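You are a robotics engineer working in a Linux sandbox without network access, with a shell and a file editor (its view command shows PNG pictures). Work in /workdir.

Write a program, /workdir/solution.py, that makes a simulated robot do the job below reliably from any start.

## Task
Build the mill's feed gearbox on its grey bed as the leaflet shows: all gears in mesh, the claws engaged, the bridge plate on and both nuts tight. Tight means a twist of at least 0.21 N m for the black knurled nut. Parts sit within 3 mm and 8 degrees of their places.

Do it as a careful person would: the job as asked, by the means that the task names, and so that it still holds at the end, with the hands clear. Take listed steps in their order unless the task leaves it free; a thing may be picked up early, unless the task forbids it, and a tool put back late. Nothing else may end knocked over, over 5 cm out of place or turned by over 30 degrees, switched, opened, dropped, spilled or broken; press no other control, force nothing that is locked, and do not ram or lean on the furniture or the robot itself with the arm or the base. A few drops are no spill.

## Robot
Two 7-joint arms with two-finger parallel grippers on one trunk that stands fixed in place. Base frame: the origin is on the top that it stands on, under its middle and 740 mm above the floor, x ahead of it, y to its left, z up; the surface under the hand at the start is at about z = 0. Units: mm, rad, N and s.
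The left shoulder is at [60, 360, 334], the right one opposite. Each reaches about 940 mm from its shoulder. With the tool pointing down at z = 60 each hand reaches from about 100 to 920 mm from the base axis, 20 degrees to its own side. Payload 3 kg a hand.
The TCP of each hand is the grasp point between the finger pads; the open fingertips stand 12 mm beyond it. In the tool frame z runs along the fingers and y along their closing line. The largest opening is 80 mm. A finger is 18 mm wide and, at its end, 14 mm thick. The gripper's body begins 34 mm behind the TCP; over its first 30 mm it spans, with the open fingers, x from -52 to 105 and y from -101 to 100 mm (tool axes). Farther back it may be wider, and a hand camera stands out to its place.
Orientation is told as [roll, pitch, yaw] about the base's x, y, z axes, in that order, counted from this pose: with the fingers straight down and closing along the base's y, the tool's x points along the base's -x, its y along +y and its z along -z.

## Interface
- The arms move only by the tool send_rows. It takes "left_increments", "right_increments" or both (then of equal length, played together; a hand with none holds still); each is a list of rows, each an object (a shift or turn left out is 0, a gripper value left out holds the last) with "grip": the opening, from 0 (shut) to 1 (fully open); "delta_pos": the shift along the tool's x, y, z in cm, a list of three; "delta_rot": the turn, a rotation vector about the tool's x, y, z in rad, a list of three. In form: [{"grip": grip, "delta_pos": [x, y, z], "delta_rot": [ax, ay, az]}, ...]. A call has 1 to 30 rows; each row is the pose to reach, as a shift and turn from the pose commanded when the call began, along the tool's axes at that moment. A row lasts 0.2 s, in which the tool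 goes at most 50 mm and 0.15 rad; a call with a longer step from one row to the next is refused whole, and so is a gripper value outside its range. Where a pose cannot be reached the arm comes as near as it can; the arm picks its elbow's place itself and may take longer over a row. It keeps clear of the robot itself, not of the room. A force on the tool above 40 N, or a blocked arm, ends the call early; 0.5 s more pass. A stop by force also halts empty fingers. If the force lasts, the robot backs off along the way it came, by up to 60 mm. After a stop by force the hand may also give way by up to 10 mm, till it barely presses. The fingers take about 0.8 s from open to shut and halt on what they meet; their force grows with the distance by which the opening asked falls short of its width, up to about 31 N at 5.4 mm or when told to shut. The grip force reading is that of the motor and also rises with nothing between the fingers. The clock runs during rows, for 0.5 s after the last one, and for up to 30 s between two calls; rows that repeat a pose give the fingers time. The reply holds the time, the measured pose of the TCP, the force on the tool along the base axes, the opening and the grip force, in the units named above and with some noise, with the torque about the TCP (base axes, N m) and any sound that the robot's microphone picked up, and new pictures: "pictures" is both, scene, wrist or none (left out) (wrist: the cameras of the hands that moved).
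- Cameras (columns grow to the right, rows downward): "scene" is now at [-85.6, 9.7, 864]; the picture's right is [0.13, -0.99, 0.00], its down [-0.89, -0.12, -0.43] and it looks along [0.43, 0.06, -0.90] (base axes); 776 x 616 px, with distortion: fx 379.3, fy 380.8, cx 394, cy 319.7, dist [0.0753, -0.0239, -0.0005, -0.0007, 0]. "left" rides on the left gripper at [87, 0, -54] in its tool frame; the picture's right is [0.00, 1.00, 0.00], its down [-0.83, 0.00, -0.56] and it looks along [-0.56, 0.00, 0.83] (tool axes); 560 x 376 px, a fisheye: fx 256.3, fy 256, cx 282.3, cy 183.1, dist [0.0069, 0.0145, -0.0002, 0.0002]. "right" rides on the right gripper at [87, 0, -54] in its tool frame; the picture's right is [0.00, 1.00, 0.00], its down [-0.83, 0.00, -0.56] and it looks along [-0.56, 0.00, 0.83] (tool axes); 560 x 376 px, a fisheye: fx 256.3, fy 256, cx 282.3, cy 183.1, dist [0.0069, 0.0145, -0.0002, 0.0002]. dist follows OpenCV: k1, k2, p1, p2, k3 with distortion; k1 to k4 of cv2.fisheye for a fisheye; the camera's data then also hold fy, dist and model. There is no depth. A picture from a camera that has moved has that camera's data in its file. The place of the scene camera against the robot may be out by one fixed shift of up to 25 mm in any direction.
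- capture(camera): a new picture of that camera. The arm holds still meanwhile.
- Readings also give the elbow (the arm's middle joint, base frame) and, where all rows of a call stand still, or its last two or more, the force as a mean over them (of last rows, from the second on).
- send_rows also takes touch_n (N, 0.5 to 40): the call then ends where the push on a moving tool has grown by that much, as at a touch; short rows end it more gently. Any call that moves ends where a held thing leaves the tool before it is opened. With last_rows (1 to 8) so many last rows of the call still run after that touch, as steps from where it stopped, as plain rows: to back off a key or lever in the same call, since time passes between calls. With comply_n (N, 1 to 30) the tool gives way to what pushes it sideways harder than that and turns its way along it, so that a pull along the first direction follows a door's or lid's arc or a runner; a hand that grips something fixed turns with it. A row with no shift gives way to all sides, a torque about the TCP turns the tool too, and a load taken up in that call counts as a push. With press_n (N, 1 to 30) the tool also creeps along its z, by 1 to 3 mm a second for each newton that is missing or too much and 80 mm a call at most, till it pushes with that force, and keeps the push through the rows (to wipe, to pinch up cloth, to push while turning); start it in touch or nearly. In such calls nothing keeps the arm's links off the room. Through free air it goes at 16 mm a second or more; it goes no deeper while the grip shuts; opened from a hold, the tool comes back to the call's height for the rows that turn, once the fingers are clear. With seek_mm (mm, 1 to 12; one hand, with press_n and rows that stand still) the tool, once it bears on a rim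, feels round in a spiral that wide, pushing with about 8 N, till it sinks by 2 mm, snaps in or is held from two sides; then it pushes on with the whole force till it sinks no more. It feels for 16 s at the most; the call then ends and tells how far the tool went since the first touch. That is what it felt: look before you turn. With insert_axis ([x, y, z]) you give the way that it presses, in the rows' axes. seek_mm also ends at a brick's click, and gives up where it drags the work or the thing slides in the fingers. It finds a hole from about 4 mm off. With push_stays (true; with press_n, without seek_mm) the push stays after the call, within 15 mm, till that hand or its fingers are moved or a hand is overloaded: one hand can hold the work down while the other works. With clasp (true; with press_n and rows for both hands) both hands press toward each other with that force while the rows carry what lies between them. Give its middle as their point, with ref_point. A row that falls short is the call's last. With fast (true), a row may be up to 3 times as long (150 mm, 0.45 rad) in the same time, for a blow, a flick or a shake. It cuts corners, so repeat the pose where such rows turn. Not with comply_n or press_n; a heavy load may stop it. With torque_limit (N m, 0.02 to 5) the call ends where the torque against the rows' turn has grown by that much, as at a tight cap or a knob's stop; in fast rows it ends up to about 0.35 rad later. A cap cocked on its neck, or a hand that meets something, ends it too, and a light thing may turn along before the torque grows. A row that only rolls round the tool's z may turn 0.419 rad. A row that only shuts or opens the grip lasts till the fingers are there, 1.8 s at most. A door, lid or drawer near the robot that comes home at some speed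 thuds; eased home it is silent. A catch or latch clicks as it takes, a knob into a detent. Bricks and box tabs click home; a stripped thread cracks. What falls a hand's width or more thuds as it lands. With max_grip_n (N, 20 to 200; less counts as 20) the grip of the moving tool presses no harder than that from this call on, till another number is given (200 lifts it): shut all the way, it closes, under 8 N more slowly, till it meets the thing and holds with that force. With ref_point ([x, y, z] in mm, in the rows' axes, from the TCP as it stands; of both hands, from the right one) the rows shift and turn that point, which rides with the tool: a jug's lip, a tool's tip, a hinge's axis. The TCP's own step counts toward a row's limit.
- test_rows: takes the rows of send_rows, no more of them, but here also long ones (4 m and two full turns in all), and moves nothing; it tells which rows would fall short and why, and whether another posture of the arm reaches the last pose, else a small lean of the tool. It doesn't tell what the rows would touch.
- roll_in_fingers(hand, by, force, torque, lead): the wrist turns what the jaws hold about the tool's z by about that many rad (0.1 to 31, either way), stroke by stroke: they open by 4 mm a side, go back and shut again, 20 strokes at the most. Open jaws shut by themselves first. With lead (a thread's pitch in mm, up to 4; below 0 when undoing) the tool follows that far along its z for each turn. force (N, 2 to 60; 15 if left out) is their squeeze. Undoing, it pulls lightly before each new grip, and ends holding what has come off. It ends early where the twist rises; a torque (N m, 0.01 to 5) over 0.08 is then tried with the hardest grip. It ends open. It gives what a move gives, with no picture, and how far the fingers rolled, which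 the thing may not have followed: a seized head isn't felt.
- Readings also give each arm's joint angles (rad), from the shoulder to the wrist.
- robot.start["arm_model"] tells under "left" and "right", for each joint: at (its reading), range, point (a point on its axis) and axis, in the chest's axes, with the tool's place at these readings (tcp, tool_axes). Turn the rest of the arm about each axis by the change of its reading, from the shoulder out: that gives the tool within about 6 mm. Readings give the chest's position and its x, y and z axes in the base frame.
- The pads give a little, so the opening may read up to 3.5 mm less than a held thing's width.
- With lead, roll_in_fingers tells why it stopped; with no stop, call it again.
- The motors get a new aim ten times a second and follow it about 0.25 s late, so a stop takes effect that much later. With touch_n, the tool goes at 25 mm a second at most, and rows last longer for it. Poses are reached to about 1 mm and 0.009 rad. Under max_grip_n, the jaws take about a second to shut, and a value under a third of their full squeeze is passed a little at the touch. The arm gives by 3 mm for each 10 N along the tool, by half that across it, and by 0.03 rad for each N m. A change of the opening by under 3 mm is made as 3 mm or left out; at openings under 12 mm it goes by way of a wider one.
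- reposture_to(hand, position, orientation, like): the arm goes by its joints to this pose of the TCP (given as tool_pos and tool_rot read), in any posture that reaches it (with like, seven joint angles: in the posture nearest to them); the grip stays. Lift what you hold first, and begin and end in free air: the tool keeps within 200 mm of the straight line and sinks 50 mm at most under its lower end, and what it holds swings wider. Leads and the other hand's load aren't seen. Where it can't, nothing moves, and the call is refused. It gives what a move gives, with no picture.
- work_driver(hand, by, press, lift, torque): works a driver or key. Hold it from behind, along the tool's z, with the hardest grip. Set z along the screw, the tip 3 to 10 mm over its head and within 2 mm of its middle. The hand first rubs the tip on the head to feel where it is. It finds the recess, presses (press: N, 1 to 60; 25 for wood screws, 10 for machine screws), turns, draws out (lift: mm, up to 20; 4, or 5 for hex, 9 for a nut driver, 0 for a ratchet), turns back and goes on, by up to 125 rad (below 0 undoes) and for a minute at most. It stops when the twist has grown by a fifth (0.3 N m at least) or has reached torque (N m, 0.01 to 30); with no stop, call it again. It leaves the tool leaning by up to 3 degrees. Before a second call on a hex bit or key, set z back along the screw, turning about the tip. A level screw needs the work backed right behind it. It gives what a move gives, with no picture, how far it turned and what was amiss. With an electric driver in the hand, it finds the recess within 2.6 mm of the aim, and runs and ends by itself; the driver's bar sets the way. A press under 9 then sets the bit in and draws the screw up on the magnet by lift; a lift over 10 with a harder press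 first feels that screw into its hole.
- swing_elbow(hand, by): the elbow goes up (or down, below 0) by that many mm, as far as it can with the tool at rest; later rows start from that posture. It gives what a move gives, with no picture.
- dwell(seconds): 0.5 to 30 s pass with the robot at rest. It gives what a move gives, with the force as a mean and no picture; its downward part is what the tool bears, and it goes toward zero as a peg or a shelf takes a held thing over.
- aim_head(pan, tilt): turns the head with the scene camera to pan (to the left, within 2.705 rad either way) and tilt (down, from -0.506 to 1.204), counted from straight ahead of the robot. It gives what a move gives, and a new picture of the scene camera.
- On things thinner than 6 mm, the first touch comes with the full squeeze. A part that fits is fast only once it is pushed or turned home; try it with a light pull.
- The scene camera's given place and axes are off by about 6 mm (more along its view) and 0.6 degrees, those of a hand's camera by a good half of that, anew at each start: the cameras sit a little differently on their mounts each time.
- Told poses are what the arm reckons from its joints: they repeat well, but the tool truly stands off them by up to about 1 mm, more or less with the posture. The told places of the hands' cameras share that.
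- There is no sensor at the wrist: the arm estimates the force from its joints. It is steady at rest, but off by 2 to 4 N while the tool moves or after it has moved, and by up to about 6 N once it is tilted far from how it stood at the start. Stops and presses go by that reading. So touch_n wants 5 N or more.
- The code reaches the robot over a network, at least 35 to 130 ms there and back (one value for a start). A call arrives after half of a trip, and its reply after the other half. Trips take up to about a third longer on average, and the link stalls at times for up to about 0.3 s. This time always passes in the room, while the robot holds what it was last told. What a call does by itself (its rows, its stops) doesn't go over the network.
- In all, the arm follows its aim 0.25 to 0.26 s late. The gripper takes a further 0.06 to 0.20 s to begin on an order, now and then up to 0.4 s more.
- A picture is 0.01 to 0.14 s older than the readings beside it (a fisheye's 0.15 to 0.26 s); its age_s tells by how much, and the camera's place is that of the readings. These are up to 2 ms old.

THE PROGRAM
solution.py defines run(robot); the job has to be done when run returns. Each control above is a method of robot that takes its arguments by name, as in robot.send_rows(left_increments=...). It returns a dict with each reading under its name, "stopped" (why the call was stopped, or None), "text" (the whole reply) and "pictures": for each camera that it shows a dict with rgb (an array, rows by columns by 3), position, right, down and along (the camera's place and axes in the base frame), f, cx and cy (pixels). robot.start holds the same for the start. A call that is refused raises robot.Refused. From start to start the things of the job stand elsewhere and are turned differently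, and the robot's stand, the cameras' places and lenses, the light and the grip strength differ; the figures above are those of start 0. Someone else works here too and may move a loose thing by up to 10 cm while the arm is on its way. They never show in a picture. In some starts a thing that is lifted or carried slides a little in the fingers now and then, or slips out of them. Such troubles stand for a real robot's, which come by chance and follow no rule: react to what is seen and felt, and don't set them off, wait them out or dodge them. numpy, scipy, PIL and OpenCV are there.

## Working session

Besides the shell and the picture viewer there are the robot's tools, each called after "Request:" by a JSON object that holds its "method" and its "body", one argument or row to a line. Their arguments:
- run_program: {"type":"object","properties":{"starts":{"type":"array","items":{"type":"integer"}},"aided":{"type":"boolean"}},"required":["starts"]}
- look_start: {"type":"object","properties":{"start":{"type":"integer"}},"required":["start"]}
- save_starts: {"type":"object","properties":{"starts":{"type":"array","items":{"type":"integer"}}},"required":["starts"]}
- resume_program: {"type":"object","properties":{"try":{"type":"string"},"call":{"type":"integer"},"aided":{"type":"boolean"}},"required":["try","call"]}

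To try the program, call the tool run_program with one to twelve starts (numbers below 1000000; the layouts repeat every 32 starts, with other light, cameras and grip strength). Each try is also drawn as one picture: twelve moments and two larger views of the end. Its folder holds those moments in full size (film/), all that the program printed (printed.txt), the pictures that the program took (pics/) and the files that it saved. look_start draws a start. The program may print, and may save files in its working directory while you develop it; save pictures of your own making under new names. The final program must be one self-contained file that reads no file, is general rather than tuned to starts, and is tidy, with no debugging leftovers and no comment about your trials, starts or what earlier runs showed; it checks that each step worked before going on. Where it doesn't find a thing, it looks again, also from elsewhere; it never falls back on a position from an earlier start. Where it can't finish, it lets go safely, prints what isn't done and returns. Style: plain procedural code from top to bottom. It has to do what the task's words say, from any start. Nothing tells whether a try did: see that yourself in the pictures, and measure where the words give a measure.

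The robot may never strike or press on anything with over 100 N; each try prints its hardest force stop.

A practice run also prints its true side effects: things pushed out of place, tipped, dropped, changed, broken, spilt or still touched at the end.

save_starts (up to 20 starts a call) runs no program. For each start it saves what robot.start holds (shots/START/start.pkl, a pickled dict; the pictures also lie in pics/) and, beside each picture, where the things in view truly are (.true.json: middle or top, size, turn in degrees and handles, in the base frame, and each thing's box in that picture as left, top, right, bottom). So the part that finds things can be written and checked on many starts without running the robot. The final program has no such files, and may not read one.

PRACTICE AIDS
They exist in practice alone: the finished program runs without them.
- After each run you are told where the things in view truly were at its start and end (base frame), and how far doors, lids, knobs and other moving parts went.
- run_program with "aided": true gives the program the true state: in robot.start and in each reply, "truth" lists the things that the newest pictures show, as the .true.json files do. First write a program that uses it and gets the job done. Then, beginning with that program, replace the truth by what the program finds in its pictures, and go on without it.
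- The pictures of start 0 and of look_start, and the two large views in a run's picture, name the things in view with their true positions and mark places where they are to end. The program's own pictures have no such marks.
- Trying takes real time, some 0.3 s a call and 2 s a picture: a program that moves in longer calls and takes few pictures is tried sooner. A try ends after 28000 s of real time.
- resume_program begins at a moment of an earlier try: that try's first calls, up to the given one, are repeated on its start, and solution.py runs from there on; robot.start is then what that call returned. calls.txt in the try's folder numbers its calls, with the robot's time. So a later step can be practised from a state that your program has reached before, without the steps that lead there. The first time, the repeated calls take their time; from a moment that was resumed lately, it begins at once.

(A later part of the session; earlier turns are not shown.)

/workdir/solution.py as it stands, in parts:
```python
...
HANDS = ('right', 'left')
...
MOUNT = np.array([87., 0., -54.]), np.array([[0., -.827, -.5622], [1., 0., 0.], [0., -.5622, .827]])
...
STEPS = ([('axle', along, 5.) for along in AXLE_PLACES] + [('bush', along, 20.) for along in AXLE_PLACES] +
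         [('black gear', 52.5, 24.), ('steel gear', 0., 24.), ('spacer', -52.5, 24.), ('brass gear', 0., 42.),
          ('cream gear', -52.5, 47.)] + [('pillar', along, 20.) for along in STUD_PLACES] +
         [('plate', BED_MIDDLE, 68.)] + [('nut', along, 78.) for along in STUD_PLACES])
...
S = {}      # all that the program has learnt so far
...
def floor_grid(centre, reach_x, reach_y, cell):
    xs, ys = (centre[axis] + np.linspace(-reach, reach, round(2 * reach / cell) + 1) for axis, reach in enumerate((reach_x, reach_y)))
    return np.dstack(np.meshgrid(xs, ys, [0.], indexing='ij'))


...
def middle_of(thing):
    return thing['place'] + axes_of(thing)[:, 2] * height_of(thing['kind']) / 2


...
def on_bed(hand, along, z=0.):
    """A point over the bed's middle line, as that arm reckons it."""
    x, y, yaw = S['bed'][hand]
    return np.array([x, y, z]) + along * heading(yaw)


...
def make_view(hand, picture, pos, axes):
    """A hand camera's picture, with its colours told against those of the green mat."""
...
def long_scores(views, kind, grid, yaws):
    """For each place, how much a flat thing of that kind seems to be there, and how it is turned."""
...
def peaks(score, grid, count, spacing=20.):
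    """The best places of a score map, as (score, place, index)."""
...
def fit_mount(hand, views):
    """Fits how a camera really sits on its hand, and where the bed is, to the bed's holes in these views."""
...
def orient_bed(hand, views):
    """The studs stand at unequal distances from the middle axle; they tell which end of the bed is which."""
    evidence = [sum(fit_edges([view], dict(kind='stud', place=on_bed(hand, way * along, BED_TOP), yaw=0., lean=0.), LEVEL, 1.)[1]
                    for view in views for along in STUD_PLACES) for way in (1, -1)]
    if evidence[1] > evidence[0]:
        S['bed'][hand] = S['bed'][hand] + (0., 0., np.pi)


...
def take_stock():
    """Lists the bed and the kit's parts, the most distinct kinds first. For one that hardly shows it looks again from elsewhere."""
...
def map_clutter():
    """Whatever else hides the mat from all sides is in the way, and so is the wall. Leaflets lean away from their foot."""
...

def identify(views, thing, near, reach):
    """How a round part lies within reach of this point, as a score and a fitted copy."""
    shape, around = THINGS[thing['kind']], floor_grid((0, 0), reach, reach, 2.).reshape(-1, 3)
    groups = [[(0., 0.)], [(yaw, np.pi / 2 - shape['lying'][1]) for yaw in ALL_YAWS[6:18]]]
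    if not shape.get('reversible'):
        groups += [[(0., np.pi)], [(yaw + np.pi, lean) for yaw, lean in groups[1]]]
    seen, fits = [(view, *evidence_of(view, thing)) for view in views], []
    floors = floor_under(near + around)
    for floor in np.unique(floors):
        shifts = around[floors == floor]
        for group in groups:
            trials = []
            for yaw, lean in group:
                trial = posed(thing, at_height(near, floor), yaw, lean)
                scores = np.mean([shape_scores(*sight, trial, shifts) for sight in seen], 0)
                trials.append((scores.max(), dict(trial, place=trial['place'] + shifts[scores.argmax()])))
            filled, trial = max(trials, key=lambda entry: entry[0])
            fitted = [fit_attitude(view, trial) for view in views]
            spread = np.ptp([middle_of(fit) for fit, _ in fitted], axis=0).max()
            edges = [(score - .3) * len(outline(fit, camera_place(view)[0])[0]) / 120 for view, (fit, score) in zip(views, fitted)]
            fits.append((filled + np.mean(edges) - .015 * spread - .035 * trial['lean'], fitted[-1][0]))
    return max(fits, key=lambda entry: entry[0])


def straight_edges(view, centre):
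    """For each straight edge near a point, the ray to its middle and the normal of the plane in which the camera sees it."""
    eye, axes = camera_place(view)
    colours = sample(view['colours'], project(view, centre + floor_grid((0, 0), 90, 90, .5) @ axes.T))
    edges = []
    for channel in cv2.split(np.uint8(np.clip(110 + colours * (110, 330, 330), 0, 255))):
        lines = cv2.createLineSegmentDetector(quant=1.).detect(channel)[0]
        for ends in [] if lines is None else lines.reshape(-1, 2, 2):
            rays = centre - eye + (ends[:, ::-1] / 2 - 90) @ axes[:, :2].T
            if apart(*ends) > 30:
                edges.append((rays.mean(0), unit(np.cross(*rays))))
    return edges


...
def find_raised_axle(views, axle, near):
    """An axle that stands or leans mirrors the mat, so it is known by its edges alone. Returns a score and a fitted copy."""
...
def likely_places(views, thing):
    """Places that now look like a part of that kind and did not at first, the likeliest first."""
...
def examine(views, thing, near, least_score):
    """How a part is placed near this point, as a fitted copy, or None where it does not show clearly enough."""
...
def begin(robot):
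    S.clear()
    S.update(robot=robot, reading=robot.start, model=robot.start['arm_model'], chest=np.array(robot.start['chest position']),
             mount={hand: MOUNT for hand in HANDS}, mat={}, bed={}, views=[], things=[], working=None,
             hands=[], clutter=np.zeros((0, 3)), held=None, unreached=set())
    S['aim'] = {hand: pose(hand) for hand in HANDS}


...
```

View /workdir/tmp/m.png

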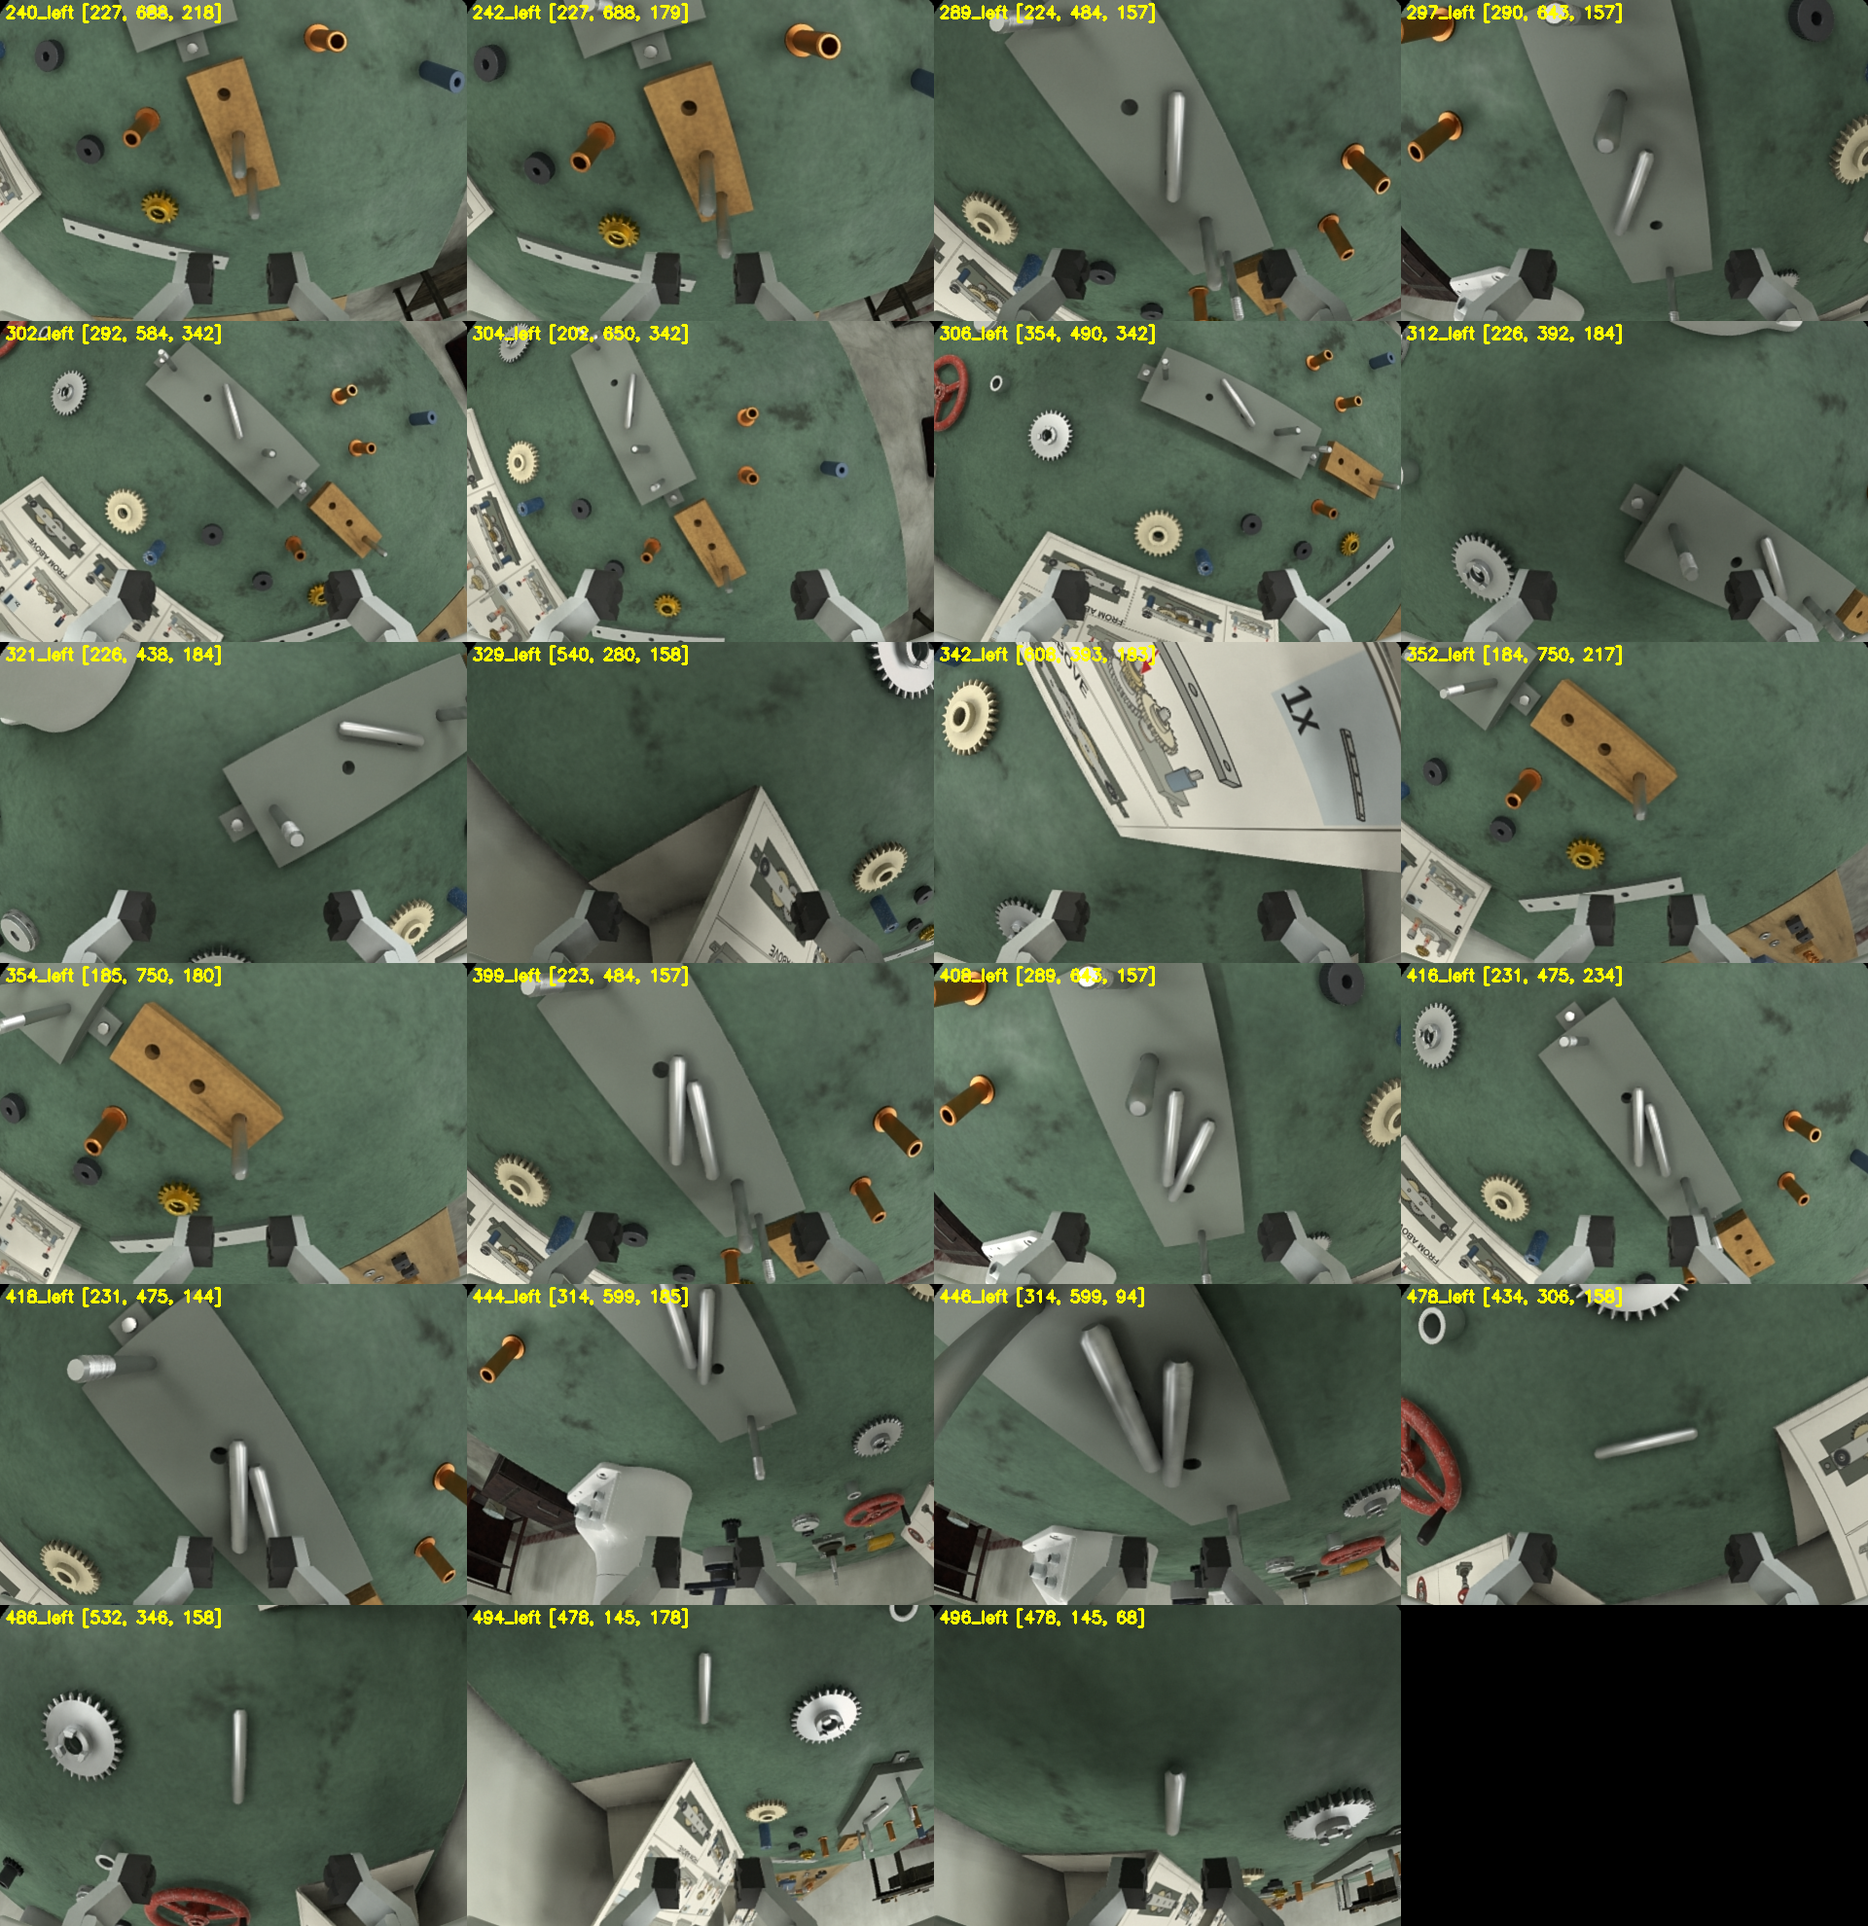

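View /workdir/tmp/m2.png

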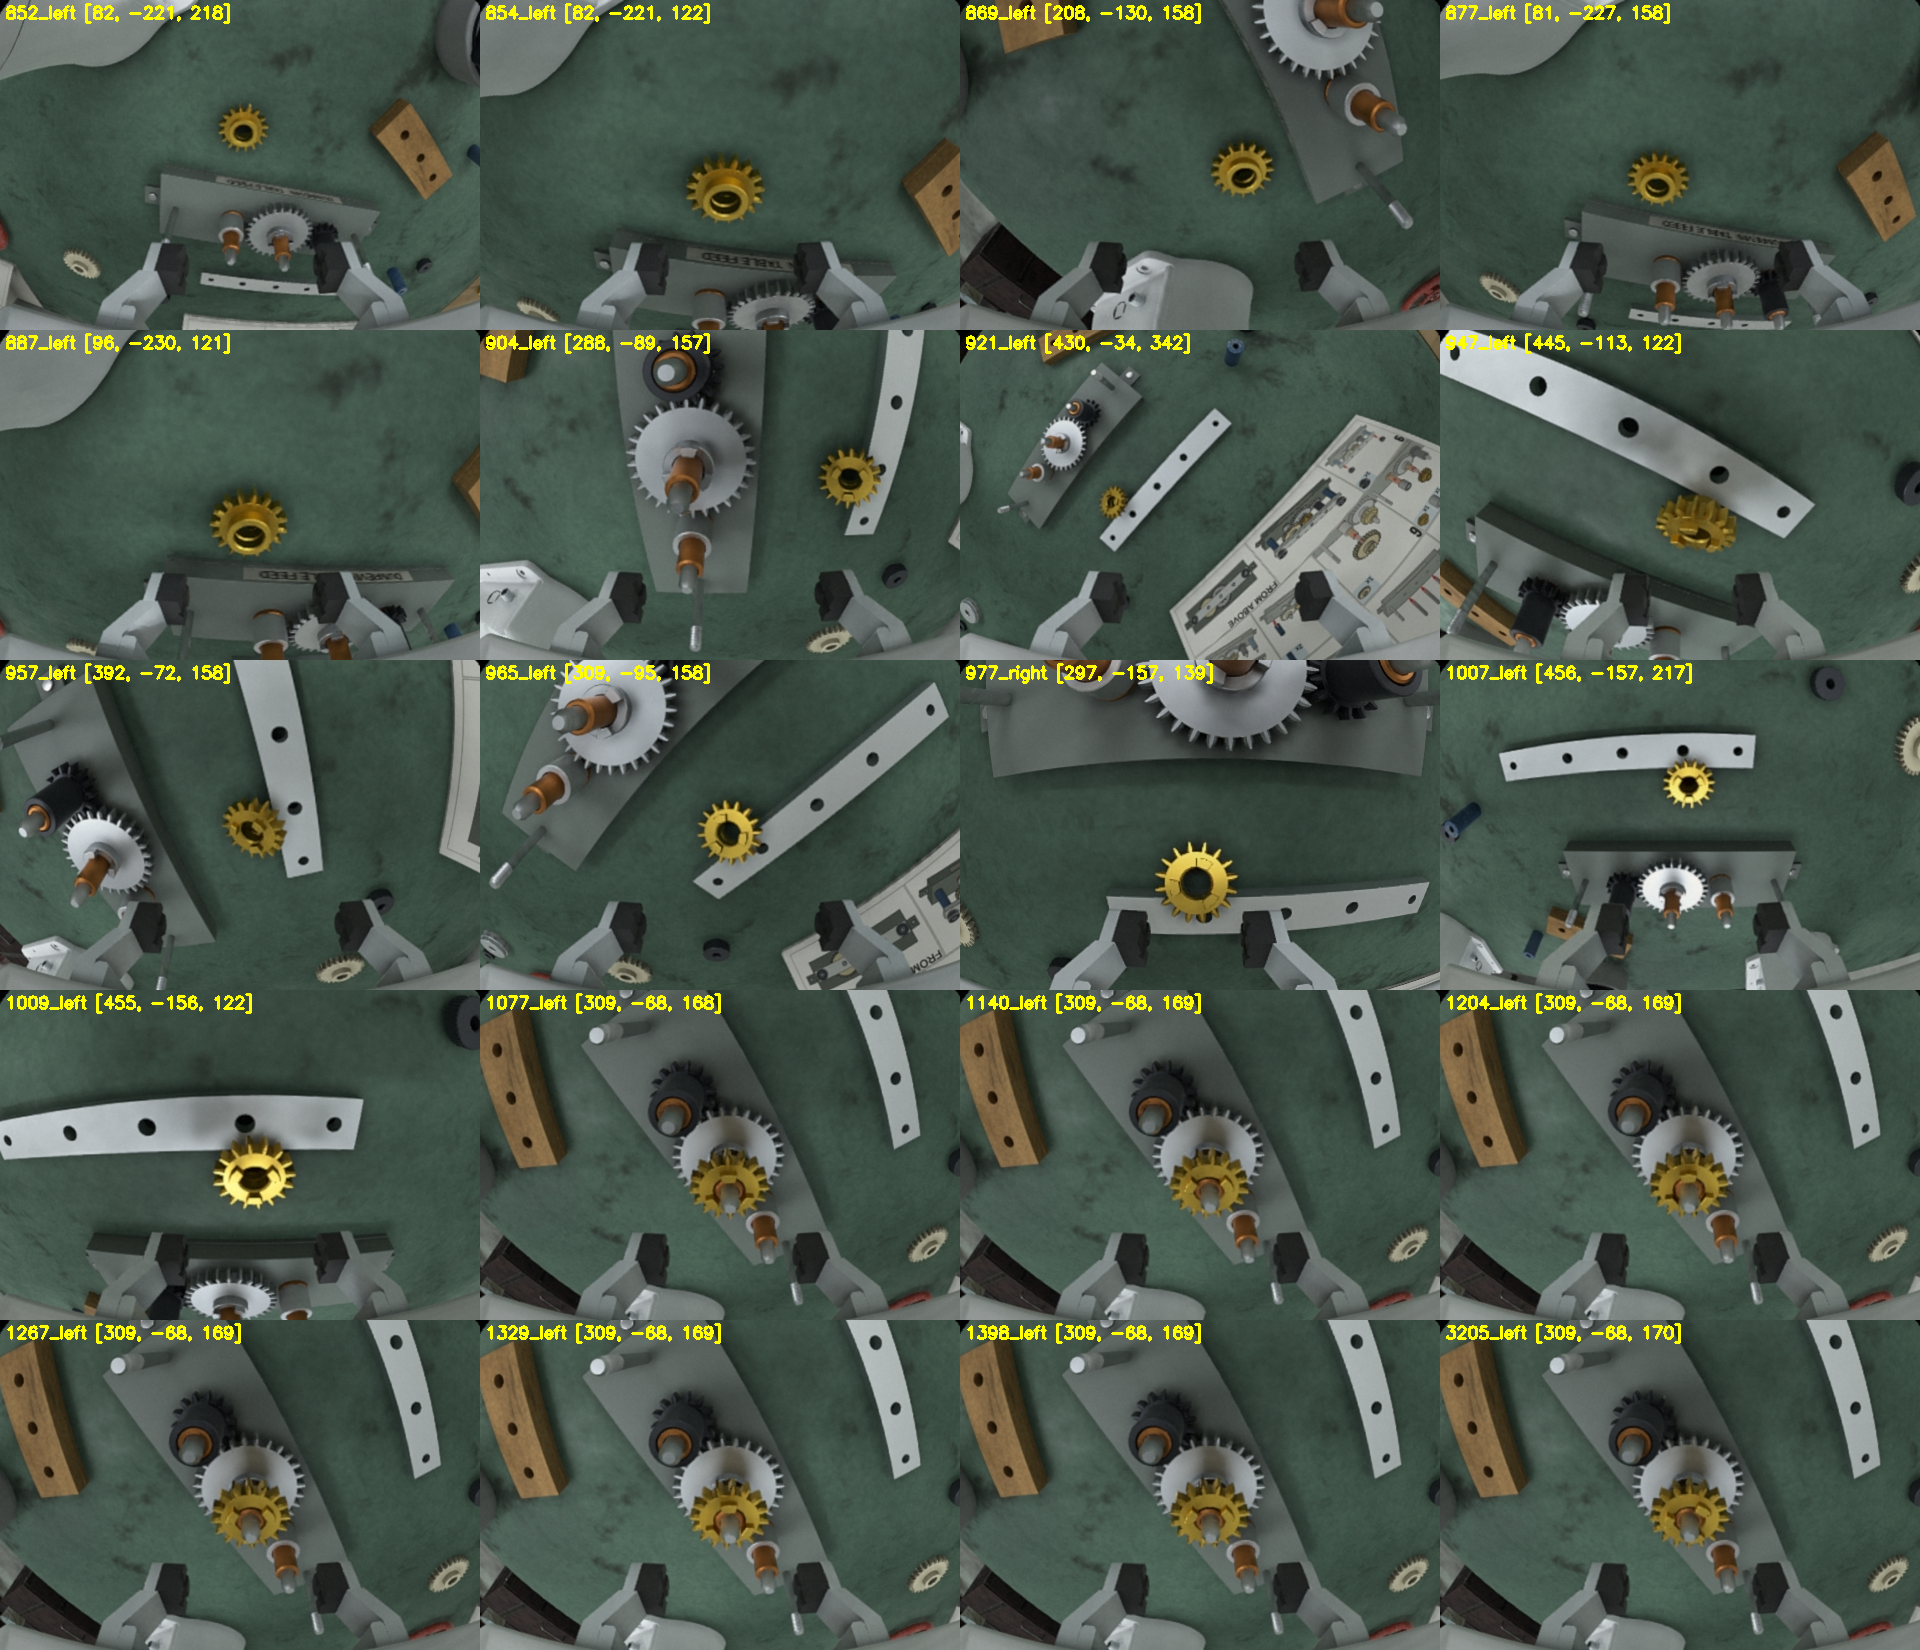

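Request:
{"method": "save_starts", "body": {
  "starts": [243,245]
}}

```text
shots/243: start.pkl, pics/000_scene.true.json, pics/000_right.true.json, pics/000_left.true.json
shots/245: start.pkl, pics/000_scene.true.json, pics/000_right.true.json, pics/000_left.true.json
```

```bash
cd /workdir && cp -r src tmp/src_075 && cp solution.py tmp/solution_final_075.py && cat > tmp/reb.py <<'EOF'
import sys,pickle,json,glob,time,types
exec(open('/workdir/solution.py').read())
np.set_printoptions(precision=2,suppress=True,linewidth=200)
log=lambda *a:None
def pv(run,name,width=80.):
    hand=name.split('_')[1]
    j=json.load(open(f'/workdir/runs/{run}/pics/{name}.json')); j['rgb']=cv2.imread(f'/workdir/runs/{run}/pics/{name}.png')[...,::-1].copy()
    C=np.array([j['right'],j['down'],j['along']]).T
    axes=C@MOUNT[1].T; u,_,vt=np.linalg.svd(axes); axes=u@vt
    pos=np.array(j['position'])-axes@MOUNT[0]
    S['reading']={hand+'_gripper_width':width}
    v=make_view(hand,j,pos,axes); v['rgb']=j['rgb']; v['name']=name
    return v
def load(n):
    S.clear(); S.update(pickle.load(open(f'/workdir/tmp/state{n}.pkl','rb')))
if __name__=='__main__':
    n=int(sys.argv[1]); run=f'075_start{n}'
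    begin(types.SimpleNamespace(start=pickle.load(open(f'/workdir/shots/{n}/start.pkl','rb'))))
    names=sorted((f.split('/')[-1][:-4] for f in glob.glob(f'/workdir/runs/{run}/pics/*.png')),key=lambda s:int(s.split('_')[0]))[3:]
    V=[pv(run,x) for x in names if int(x.split('_')[0])<(141 if n==243 else 86)]
    print([(v['name'],round(v['pos'][2])) for v in V])
    S['views']=V[:8]
    grid = floor_grid((300, 0), 300, 900, 3.)
    scores, yaws = long_scores(S['views'], 'bed', grid, np.pi / 2 + np.arange(-.5, .51, .05))
    score, place, index = peaks(scores, grid, 1)[0]
    S['bed'] = {hand: np.r_[place[:2], yaws[index]] for hand in HANDS}
    for hand in HANDS[::-1]:
        cal=[v for v in V[8:] if v['hand']==hand and v['pos'][2]<250]
        if cal and fit_mount(hand,cal):
            orient_bed(hand,cal); S['hands'].append(hand); S['views']+=cal[1::2]+[v for v in V[8:] if v['hand']==hand and v['pos'][2]>=250]
    S['views']=[v for v in S['views'] if v['hand'] in S['hands']]
    take_stock(); map_clutter(); S['robot']=None
    print(S['bed'],[(t['kind'],t['place']) for t in S['things']])
    pickle.dump(dict(S),open(f'/workdir/tmp/state{n}.pkl','wb'))
EOF
```

```text
(no output)
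```

```bash
cd /workdir && (OMP_NUM_THREADS=1 python3 tmp/reb.py 243 & OMP_NUM_THREADS=1 python3 tmp/reb.py 245; wait) 2>&1 | cut -c1-1500
```

```text
[('004_right', 300), ('006_right', 300), ('009_right', 300), ('013_right', 300), ('019_left', 298), ('021_left', 298), ('024_left', 298), ('028_left', 299), ('034_left', 143), ('039_left', 214), ('044_left', 143), ('049_left', 213), ('053_left', 144), ('060_left', 143), ('065_left', 213), ('070_left', 143), ('075_left', 288), ('077_left', 288), ('080_left', 288), ('082_left', 298), ('085_left', 298)]
{'right': array([270.  , 558.  ,   1.57]), 'left': array([266.96, 559.12,   1.57])} [('bed', array([266.95, 551.62,   0.  ])), ('lugs', array([266.95, 551.62,   0.  ])), ('stud', array([267.05, 659.12,  20.  ])), ('stud', array([266.86, 444.12,  20.  ])), ('stand', array([250.  , 771.12,   0.  ])), ('axle', array([253.16, 731.24,   6.  ])), ('axle', array([250.  , 771.12,   6.  ])), ('axle', array([246.84, 810.99,   6.  ])), ('plate', array([362.  , 539.12,   0.  ])), ('cream gear', array([470.  , 521.12,   0.  ])), ('steel gear', array([190.  , 293.12,   0.  ])), ('brass gear', array([108.  , 477.12,   0.  ])), ('bush', array([330.  , 739.12,   0.  ])), ('bush', array([162.  , 703.12,   0.  ])), ('bush', array([128.  , 631.12,   0.  ])), ('pillar', array([ 44.  , 747.12,   0.  ])), ('pillar', array([474.  , 595.12,   0.  ])), ('spacer', array([356.  , 197.12,   0.  ])), ('black gear', array([120.  , 181.12,   0.  ])), ('nut', array([404.  , 745.12,   0.  ])), ('nut', array([210.  , 609.12,   0.  ]))]
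[('004_right', 300), ('006_right', 300), ('009_right', 299), ('013_right', 300), ('019_left', 298), ('021_left', 298), ('024_left', 298), ('028_left', 299), ('034_left', 144), ('039_left', 214), ('044_left', 144), ('051_left', 213), ('057_left', 143), ('064_left', 143), ('069_left', 213), ('073_left', 143), ('079_left', 288), ('081_left', 288), ('084_left', 288), ('090_right', 145), ('095_right', 215), ('100_right', 145), ('105_right', 215), ('109_right', 145), ('116_right', 145), ('121_right', 215), ('125_right', 145), ('131_right', 289), ('133_right', 290), ('135_right', 290), ('138_right', 290), ('140_right', 300)]
{'right': array([ 267.24, -142.16,    1.57]), 'left': array([ 266.  , -142.83,    1.57])} [('bed', array([ 265.98, -150.33,    0.  ])), ('lugs', array([ 265.98, -150.33,    0.  ])), ('stud', array([266.32, -42.83,  20.  ])), ('stud', array([ 265.64, -257.83,   20.  ])), ('stand', array([148.  , -14.83,   0.  ])), ('axle', array([129.86, -50.48,   6.  ])), ('axle', array([148.  , -14.83,   6.  ])), ('axle', array([166.14,  20.82,   6.  ])), ('plate', array([ 364.  , -146.83,    0.  ])), ('cream gear', array([ 442.  , -416.83,    0.  ])), ('steel gear', array([ 226.  , -408.83,    0.  ])), ('brass gear', array([ 168.  , -202.83,    0.  ])), ('bush', array([414.  , 179.17,   0.  ])), ('bush', array([500.  , -10.83,   0.  ])), ('bush', array([ 118.  , -130.83,    0.  ])), ('pillar', array([120.  ,  93.17,   0.  ])), ('pillar', array([354.  ,  99.17,   0.  ])), ('spacer', array([ 234.  , -322.83,    0.  ])), ('black gear', array([ 208.  , -504.83,    0.  ])), ('nut', array([ 478.  , -276.83,    0.  ])), ('nut', array([330.  , 157.17,   0.  ]))]
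```

```bash
cd /workdir && cat > tmp/i1.py <<'EOF'
__name__='x'
exec(open('/workdir/tmp/reb.py').read())
import inspect
src=open('/workdir/solution.py').read()
i=src.index('def identify('); j=src.index('def straight_edges')
exec(src[i:j].replace("            fits.append((filled +","            print('      lean %.2f yaw %.2f'%(trial['lean'],trial['yaw']),middle_of(fitted[-1][0]),'filled %.2f'%filled,'edges',np.array(edges),np.array([s for _,s in fitted]),'spread %.1f'%spread,'-> %.2f'%(filled + np.mean(edges) - .015 * spread - .035 * trial['lean']))\n            fits.append((filled +"))
def T(kind,k=0): return [t for t in S['things'] if t['kind']==kind][k]
def state245():
    load(245); S['working']='left'
    T('axle',0).update(place=on_bed('left',52.5,5.),loose=False)
    for kind,p in (('steel gear',(400,317)),('brass gear',(358,837)),('plate',(419,898))): T(kind)['place']=np.array([*p,0.])
    T('plate')['yaw']=np.radians(150); T('nut',1)['place']=np.array([400,638,0.])
    a=T('axle',1); a.update(place=on_bed('left',0.)); return a
def state243():
    load(243); S['working']='left'
    used=set()
    for kind,along,seat in STEPS[:9]:
        t=next(t for t in S['things'] if t['kind']==kind and t['loose']); t.update(place=on_bed('left',along,seat),loose=False)
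    T('plate').update(place=np.array([406,-93,0.]),yaw=np.radians(91))
    return T('brass gear')
if sys.argv[1]=='245':
    a=state245(); run='075_start245'
    for names,near in ((('289_left','297_left'),on_bed('left',0.)),(('312_left','321_left'),np.array([270,480,0.])),(('329_left','342_left'),np.array([570,370,0.])),(('399_left','408_left'),on_bed('left',0.))):
        V=[pv(run,n) for n in names]; print(names)
        f=examine(V,a,near,.55); print('  found',f and (middle_of(f),f['lean'],f['yaw']), 'raised',[(s,middle_of(x),x['lean']) for s,x in [find_raised_axle(V,a,near)]])
    print(likely_places([pv(run,n) for n in ('302_left','304_left','306_left')],a))
if sys.argv[1]=='243':
    b=state243(); run='075_start243'
    for names,near in ((('869_left','877_left'),np.array([170,-205,0.])),(('929_left','937_left'),np.array([370,-180,0.])),(('957_left','965_left'),np.array([370,-180,0.])),(('1009_left',),np.array([370,-170,0.]))):
        V=[pv(run,n) for n in names]; print(names)
        f=examine(V,b,near,.55); print('  found',f and (middle_of(f),f['lean'],f['yaw']))
EOF
(OMP_NUM_THREADS=1 python3 tmp/i1.py 243 > tmp/o0.txt 2>&1 & OMP_NUM_THREADS=1 python3 tmp/i1.py 245 > tmp/o1.txt 2>&1; wait); cat tmp/o0.txt tmp/o1.txt
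```

```text
('869_left', '877_left')
      lean 0.00 yaw 0.00 [ 182.5 -221.1   12. ] filled 0.66 edges [0.58 0.59] [0.81 0.82] spread 1.0 -> 1.23
      lean 1.57 yaw 4.45 [ 175.9 -217.3   22. ] filled 0.46 edges [0.48 0.46] [0.79 0.74] spread 9.7 -> 0.73
      lean 3.14 yaw 0.00 [ 181.3 -221.1   12. ] filled 0.64 edges [0.46 0.44] [0.82 0.8 ] spread 2.9 -> 0.94
      lean 1.57 yaw 7.59 [ 176.8 -217.3   22. ] filled 0.44 edges [0.52 0.46] [0.78 0.75] spread 8.7 -> 0.75
  found (array([ 182.5, -221.1,   12. ]), 0.0, 0.0)
('929_left', '937_left')
      lean 0.00 yaw 0.00 [ 370.4 -155.7   12. ] filled 0.62 edges [0.46 0.45] [0.7  0.69] spread 3.7 -> 1.02
      lean 1.57 yaw 2.09 [ 369.3 -148.4   22. ] filled 0.47 edges [0.48 0.49] [0.75 0.76] spread 2.5 -> 0.87
      lean 3.14 yaw 0.00 [ 372.1 -157.3   12. ] filled 0.65 edges [0.42 0.44] [0.79 0.79] spread 2.5 -> 0.93
      lean 1.57 yaw 7.33 [ 374.1 -150.8   22. ] filled 0.50 edges [0.53 0.5 ] [0.79 0.77] spread 1.9 -> 0.93
      lean 0.00 yaw 0.00 [ 392.2 -161.5   22. ] filled 0.08 edges [0.15 0.2 ] [0.43 0.47] spread 2.6 -> 0.21
      lean 1.57 yaw 3.93 [ 387.6 -165.5   32. ] filled 0.10 edges [0.41 0.17] [0.7  0.46] spread 15.1 -> 0.11
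      lean 3.14 yaw 0.00 [ 391.6 -161.4   22. ] filled 0.08 edges [0.25 0.16] [0.58 0.48] spread 5.1 -> 0.10
      lean 1.57 yaw 7.33 [ 379.5 -149.    32. ] filled 0.10 edges [0.42 0.3 ] [0.69 0.58] spread 2.1 -> 0.37
  found (array([ 370.4, -155.7,   12. ]), 0.0, 0.0)
('957_left', '965_left')
      lean 0.00 yaw 0.00 [ 369.9 -155.8   12. ] filled 0.63 edges [0.47 0.45] [0.71 0.69] spread 1.3 -> 1.06
      lean 1.57 yaw 2.09 [ 369.1 -148.3   22. ] filled 0.48 edges [0.49 0.49] [0.75 0.76] spread 2.9 -> 0.86
      lean 3.14 yaw 0.00 [ 372.  -158.1   12. ] filled 0.65 edges [0.43 0.43] [0.78 0.79] spread 2.4 -> 0.94
      lean 1.57 yaw 7.33 [ 374.  -151.6   22. ] filled 0.52 edges [0.5 0.5] [0.76 0.77] spread 2.2 -> 0.93
      lean 0.00 yaw 0.00 [ 391.7 -160.5   22. ] filled 0.08 edges [0.13 0.2 ] [0.42 0.48] spread 2.5 -> 0.21
      lean 1.57 yaw 3.93 [ 382.1 -152.2   32. ] filled 0.10 edges [0.28 0.32] [0.57 0.6 ] spread 2.7 -> 0.31
      lean 3.14 yaw 0.00 [ 393.2 -164.2   22. ] filled 0.09 edges [0.2  0.18] [0.53 0.49] spread 6.7 -> 0.07
      lean 1.57 yaw 7.33 [ 379.5 -148.9   32. ] filled 0.10 edges [0.28 0.29] [0.56 0.57] spread 2.7 -> 0.29
  found (array([ 369.9, -155.8,   12. ]), 0.0, 0.0)
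('1009_left',)
      lean 0.00 yaw 0.00 [ 378.7 -164.3   12. ] filled 0.56 edges [0.48] [0.72] spread 0.0 -> 1.04
      lean 1.57 yaw 3.14 [ 384.5 -157.8   22. ] filled 0.60 edges [0.4] [0.7] spread 0.0 -> 0.95
      lean 3.14 yaw 0.00 [ 376.9 -159.7   12. ] filled 0.58 edges [0.5] [0.86] spread 0.0 -> 0.97
      lean 1.57 yaw 6.54 [ 385.9 -155.3   22. ] filled 0.61 edges [0.46] [0.73] spread 0.0 -> 1.01
      lean 0.00 yaw 0.00 [ 387.7 -161.2   22. ] filled 0.19 edges [0.39] [0.64] spread 0.0 -> 0.58
      lean 1.57 yaw 3.40 [ 390.4 -158.1   32. ] filled 0.53 edges [0.44] [0.74] spread 0.0 -> 0.91
      lean 3.14 yaw 0.00 [ 386.5 -160.5   22. ] filled 0.21 edges [0.39] [0.73] spread 0.0 -> 0.50
      lean 1.57 yaw 6.28 [ 392.3 -159.8   32. ] filled 0.59 edges [0.46] [0.73] spread 0.0 -> 0.99
  found (array([ 378.7, -164.3,   12. ]), 0.0, 0.0)
('289_left', '297_left')
      lean 0.00 yaw 0.00 [223.16 510.32  38.  ] filled -0.00 edges [ 0.07 -0.13] [0.39 0.12] spread 6.0 -> -0.12
      lean 1.57 yaw 3.67 [233.96 512.62   5.  ] filled 0.07 edges [-0.08 -0.  ] [0.19 0.3 ] spread 2.6 -> -0.07
      lean 0.00 yaw 0.00 [246.56 527.72  58.  ] filled 0.16 edges [ 0.07 -0.14] [0.4  0.09] spread 5.0 -> 0.05
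      lean 1.57 yaw 4.19 [256.96 544.32  25.  ] filled 0.36 edges [0.21 0.19] [0.61 0.52] spread 0.6 -> 0.50
  found None raised [(np.float32(0.27411097), array([273.65, 573.1 ,  44.  ]), 0.0)]
('312_left', '321_left')
      lean 0.00 yaw 0.00 [229.4 499.9  38. ] filled 0.03 edges [-0.01  0.  ] [0.29 0.31] spread 5.9 -> -0.05
      lean 1.57 yaw 3.93 [234.2 512.4   5. ] filled 0.07 edges [-0.11 -0.05] [0.15 0.23] spread 10.2 -> -0.21
      lean 0.00 yaw 0.00 [246.8 505.2  58. ] filled 0.21 edges [-0.13  0.03] [0.11 0.35] spread 10.3 -> 0.00
      lean 1.57 yaw 3.93 [250.8 532.   25. ] filled 0.20 edges [-0.06  0.05] [0.22 0.37] spread 4.3 -> 0.08
      lean 0.00 yaw 0.00 [248.4 508.   58. ] filled 0.14 edges [-0.14  0.02] [0.1  0.33] spread 11.6 -> -0.09
      lean 1.57 yaw 4.19 [257.7 544.   25. ] filled 0.28 edges [0.04 0.22] [0.36 0.62] spread 4.5 -> 0.29
  found None raised [(np.float32(0.3623337), array([229.68, 493.87,  63.83]), np.float64(0.2629968587739092))]
('329_left', '342_left')
      lean 0.00 yaw 0.00 [572.5 377.   38. ] filled 0.13 edges [ 0.03 -0.02] [0.34 0.27] spread 4.7 -> 0.07
      lean 1.57 yaw 1.57 [556.  410.4   5. ] filled 0.39 edges [0.21 0.18] [0.56 0.5 ] spread 9.6 -> 0.39
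      lean 0.00 yaw 0.00 [554.3 406.5  38. ] filled 0.15 edges [-0.06 -0.14] [0.21 0.09] spread 9.2 -> -0.09
      lean 1.57 yaw 1.57 [550.  396.7   5. ] filled 0.40 edges [0.18 0.22] [0.51 0.56] spread 4.2 -> 0.48
  found None raised [(np.float32(0.4883428), array([622.96, 416.75,  47.55]), np.float64(0.6083699022714941))]
('399_left', '408_left')
      lean 0.00 yaw 0.00 [224.26 522.02  38.  ] filled -0.00 edges [-0.01 -0.14] [0.29 0.09] spread 12.4 -> -0.26
      lean 1.57 yaw 3.67 [310.46 545.72   5.  ] filled 0.07 edges [0.11 0.  ] [0.45 0.3 ] spread 12.6 -> -0.12
      lean 0.00 yaw 0.00 [262.46 520.02  58.  ] filled 0.16 edges [ 0.12 -0.14] [0.47 0.09] spread 14.2 -> -0.06
      lean 1.57 yaw 4.19 [273.36 535.92  25.  ] filled 0.36 edges [0.27 0.26] [0.68 0.61] spread 0.5 -> 0.56
  found (array([273.36, 535.92,  25.  ]), 1.5707963267948966, np.float64(4.1087902047863905)) raised [(np.float32(0.55055434), array([271.78, 552.71,  44.  ]), 0.0)]
[array([267.  , 415.12,   0.  ]), array([588.  , 352.12,   0.  ]), array([255.  , 544.12,   0.  ])]
```

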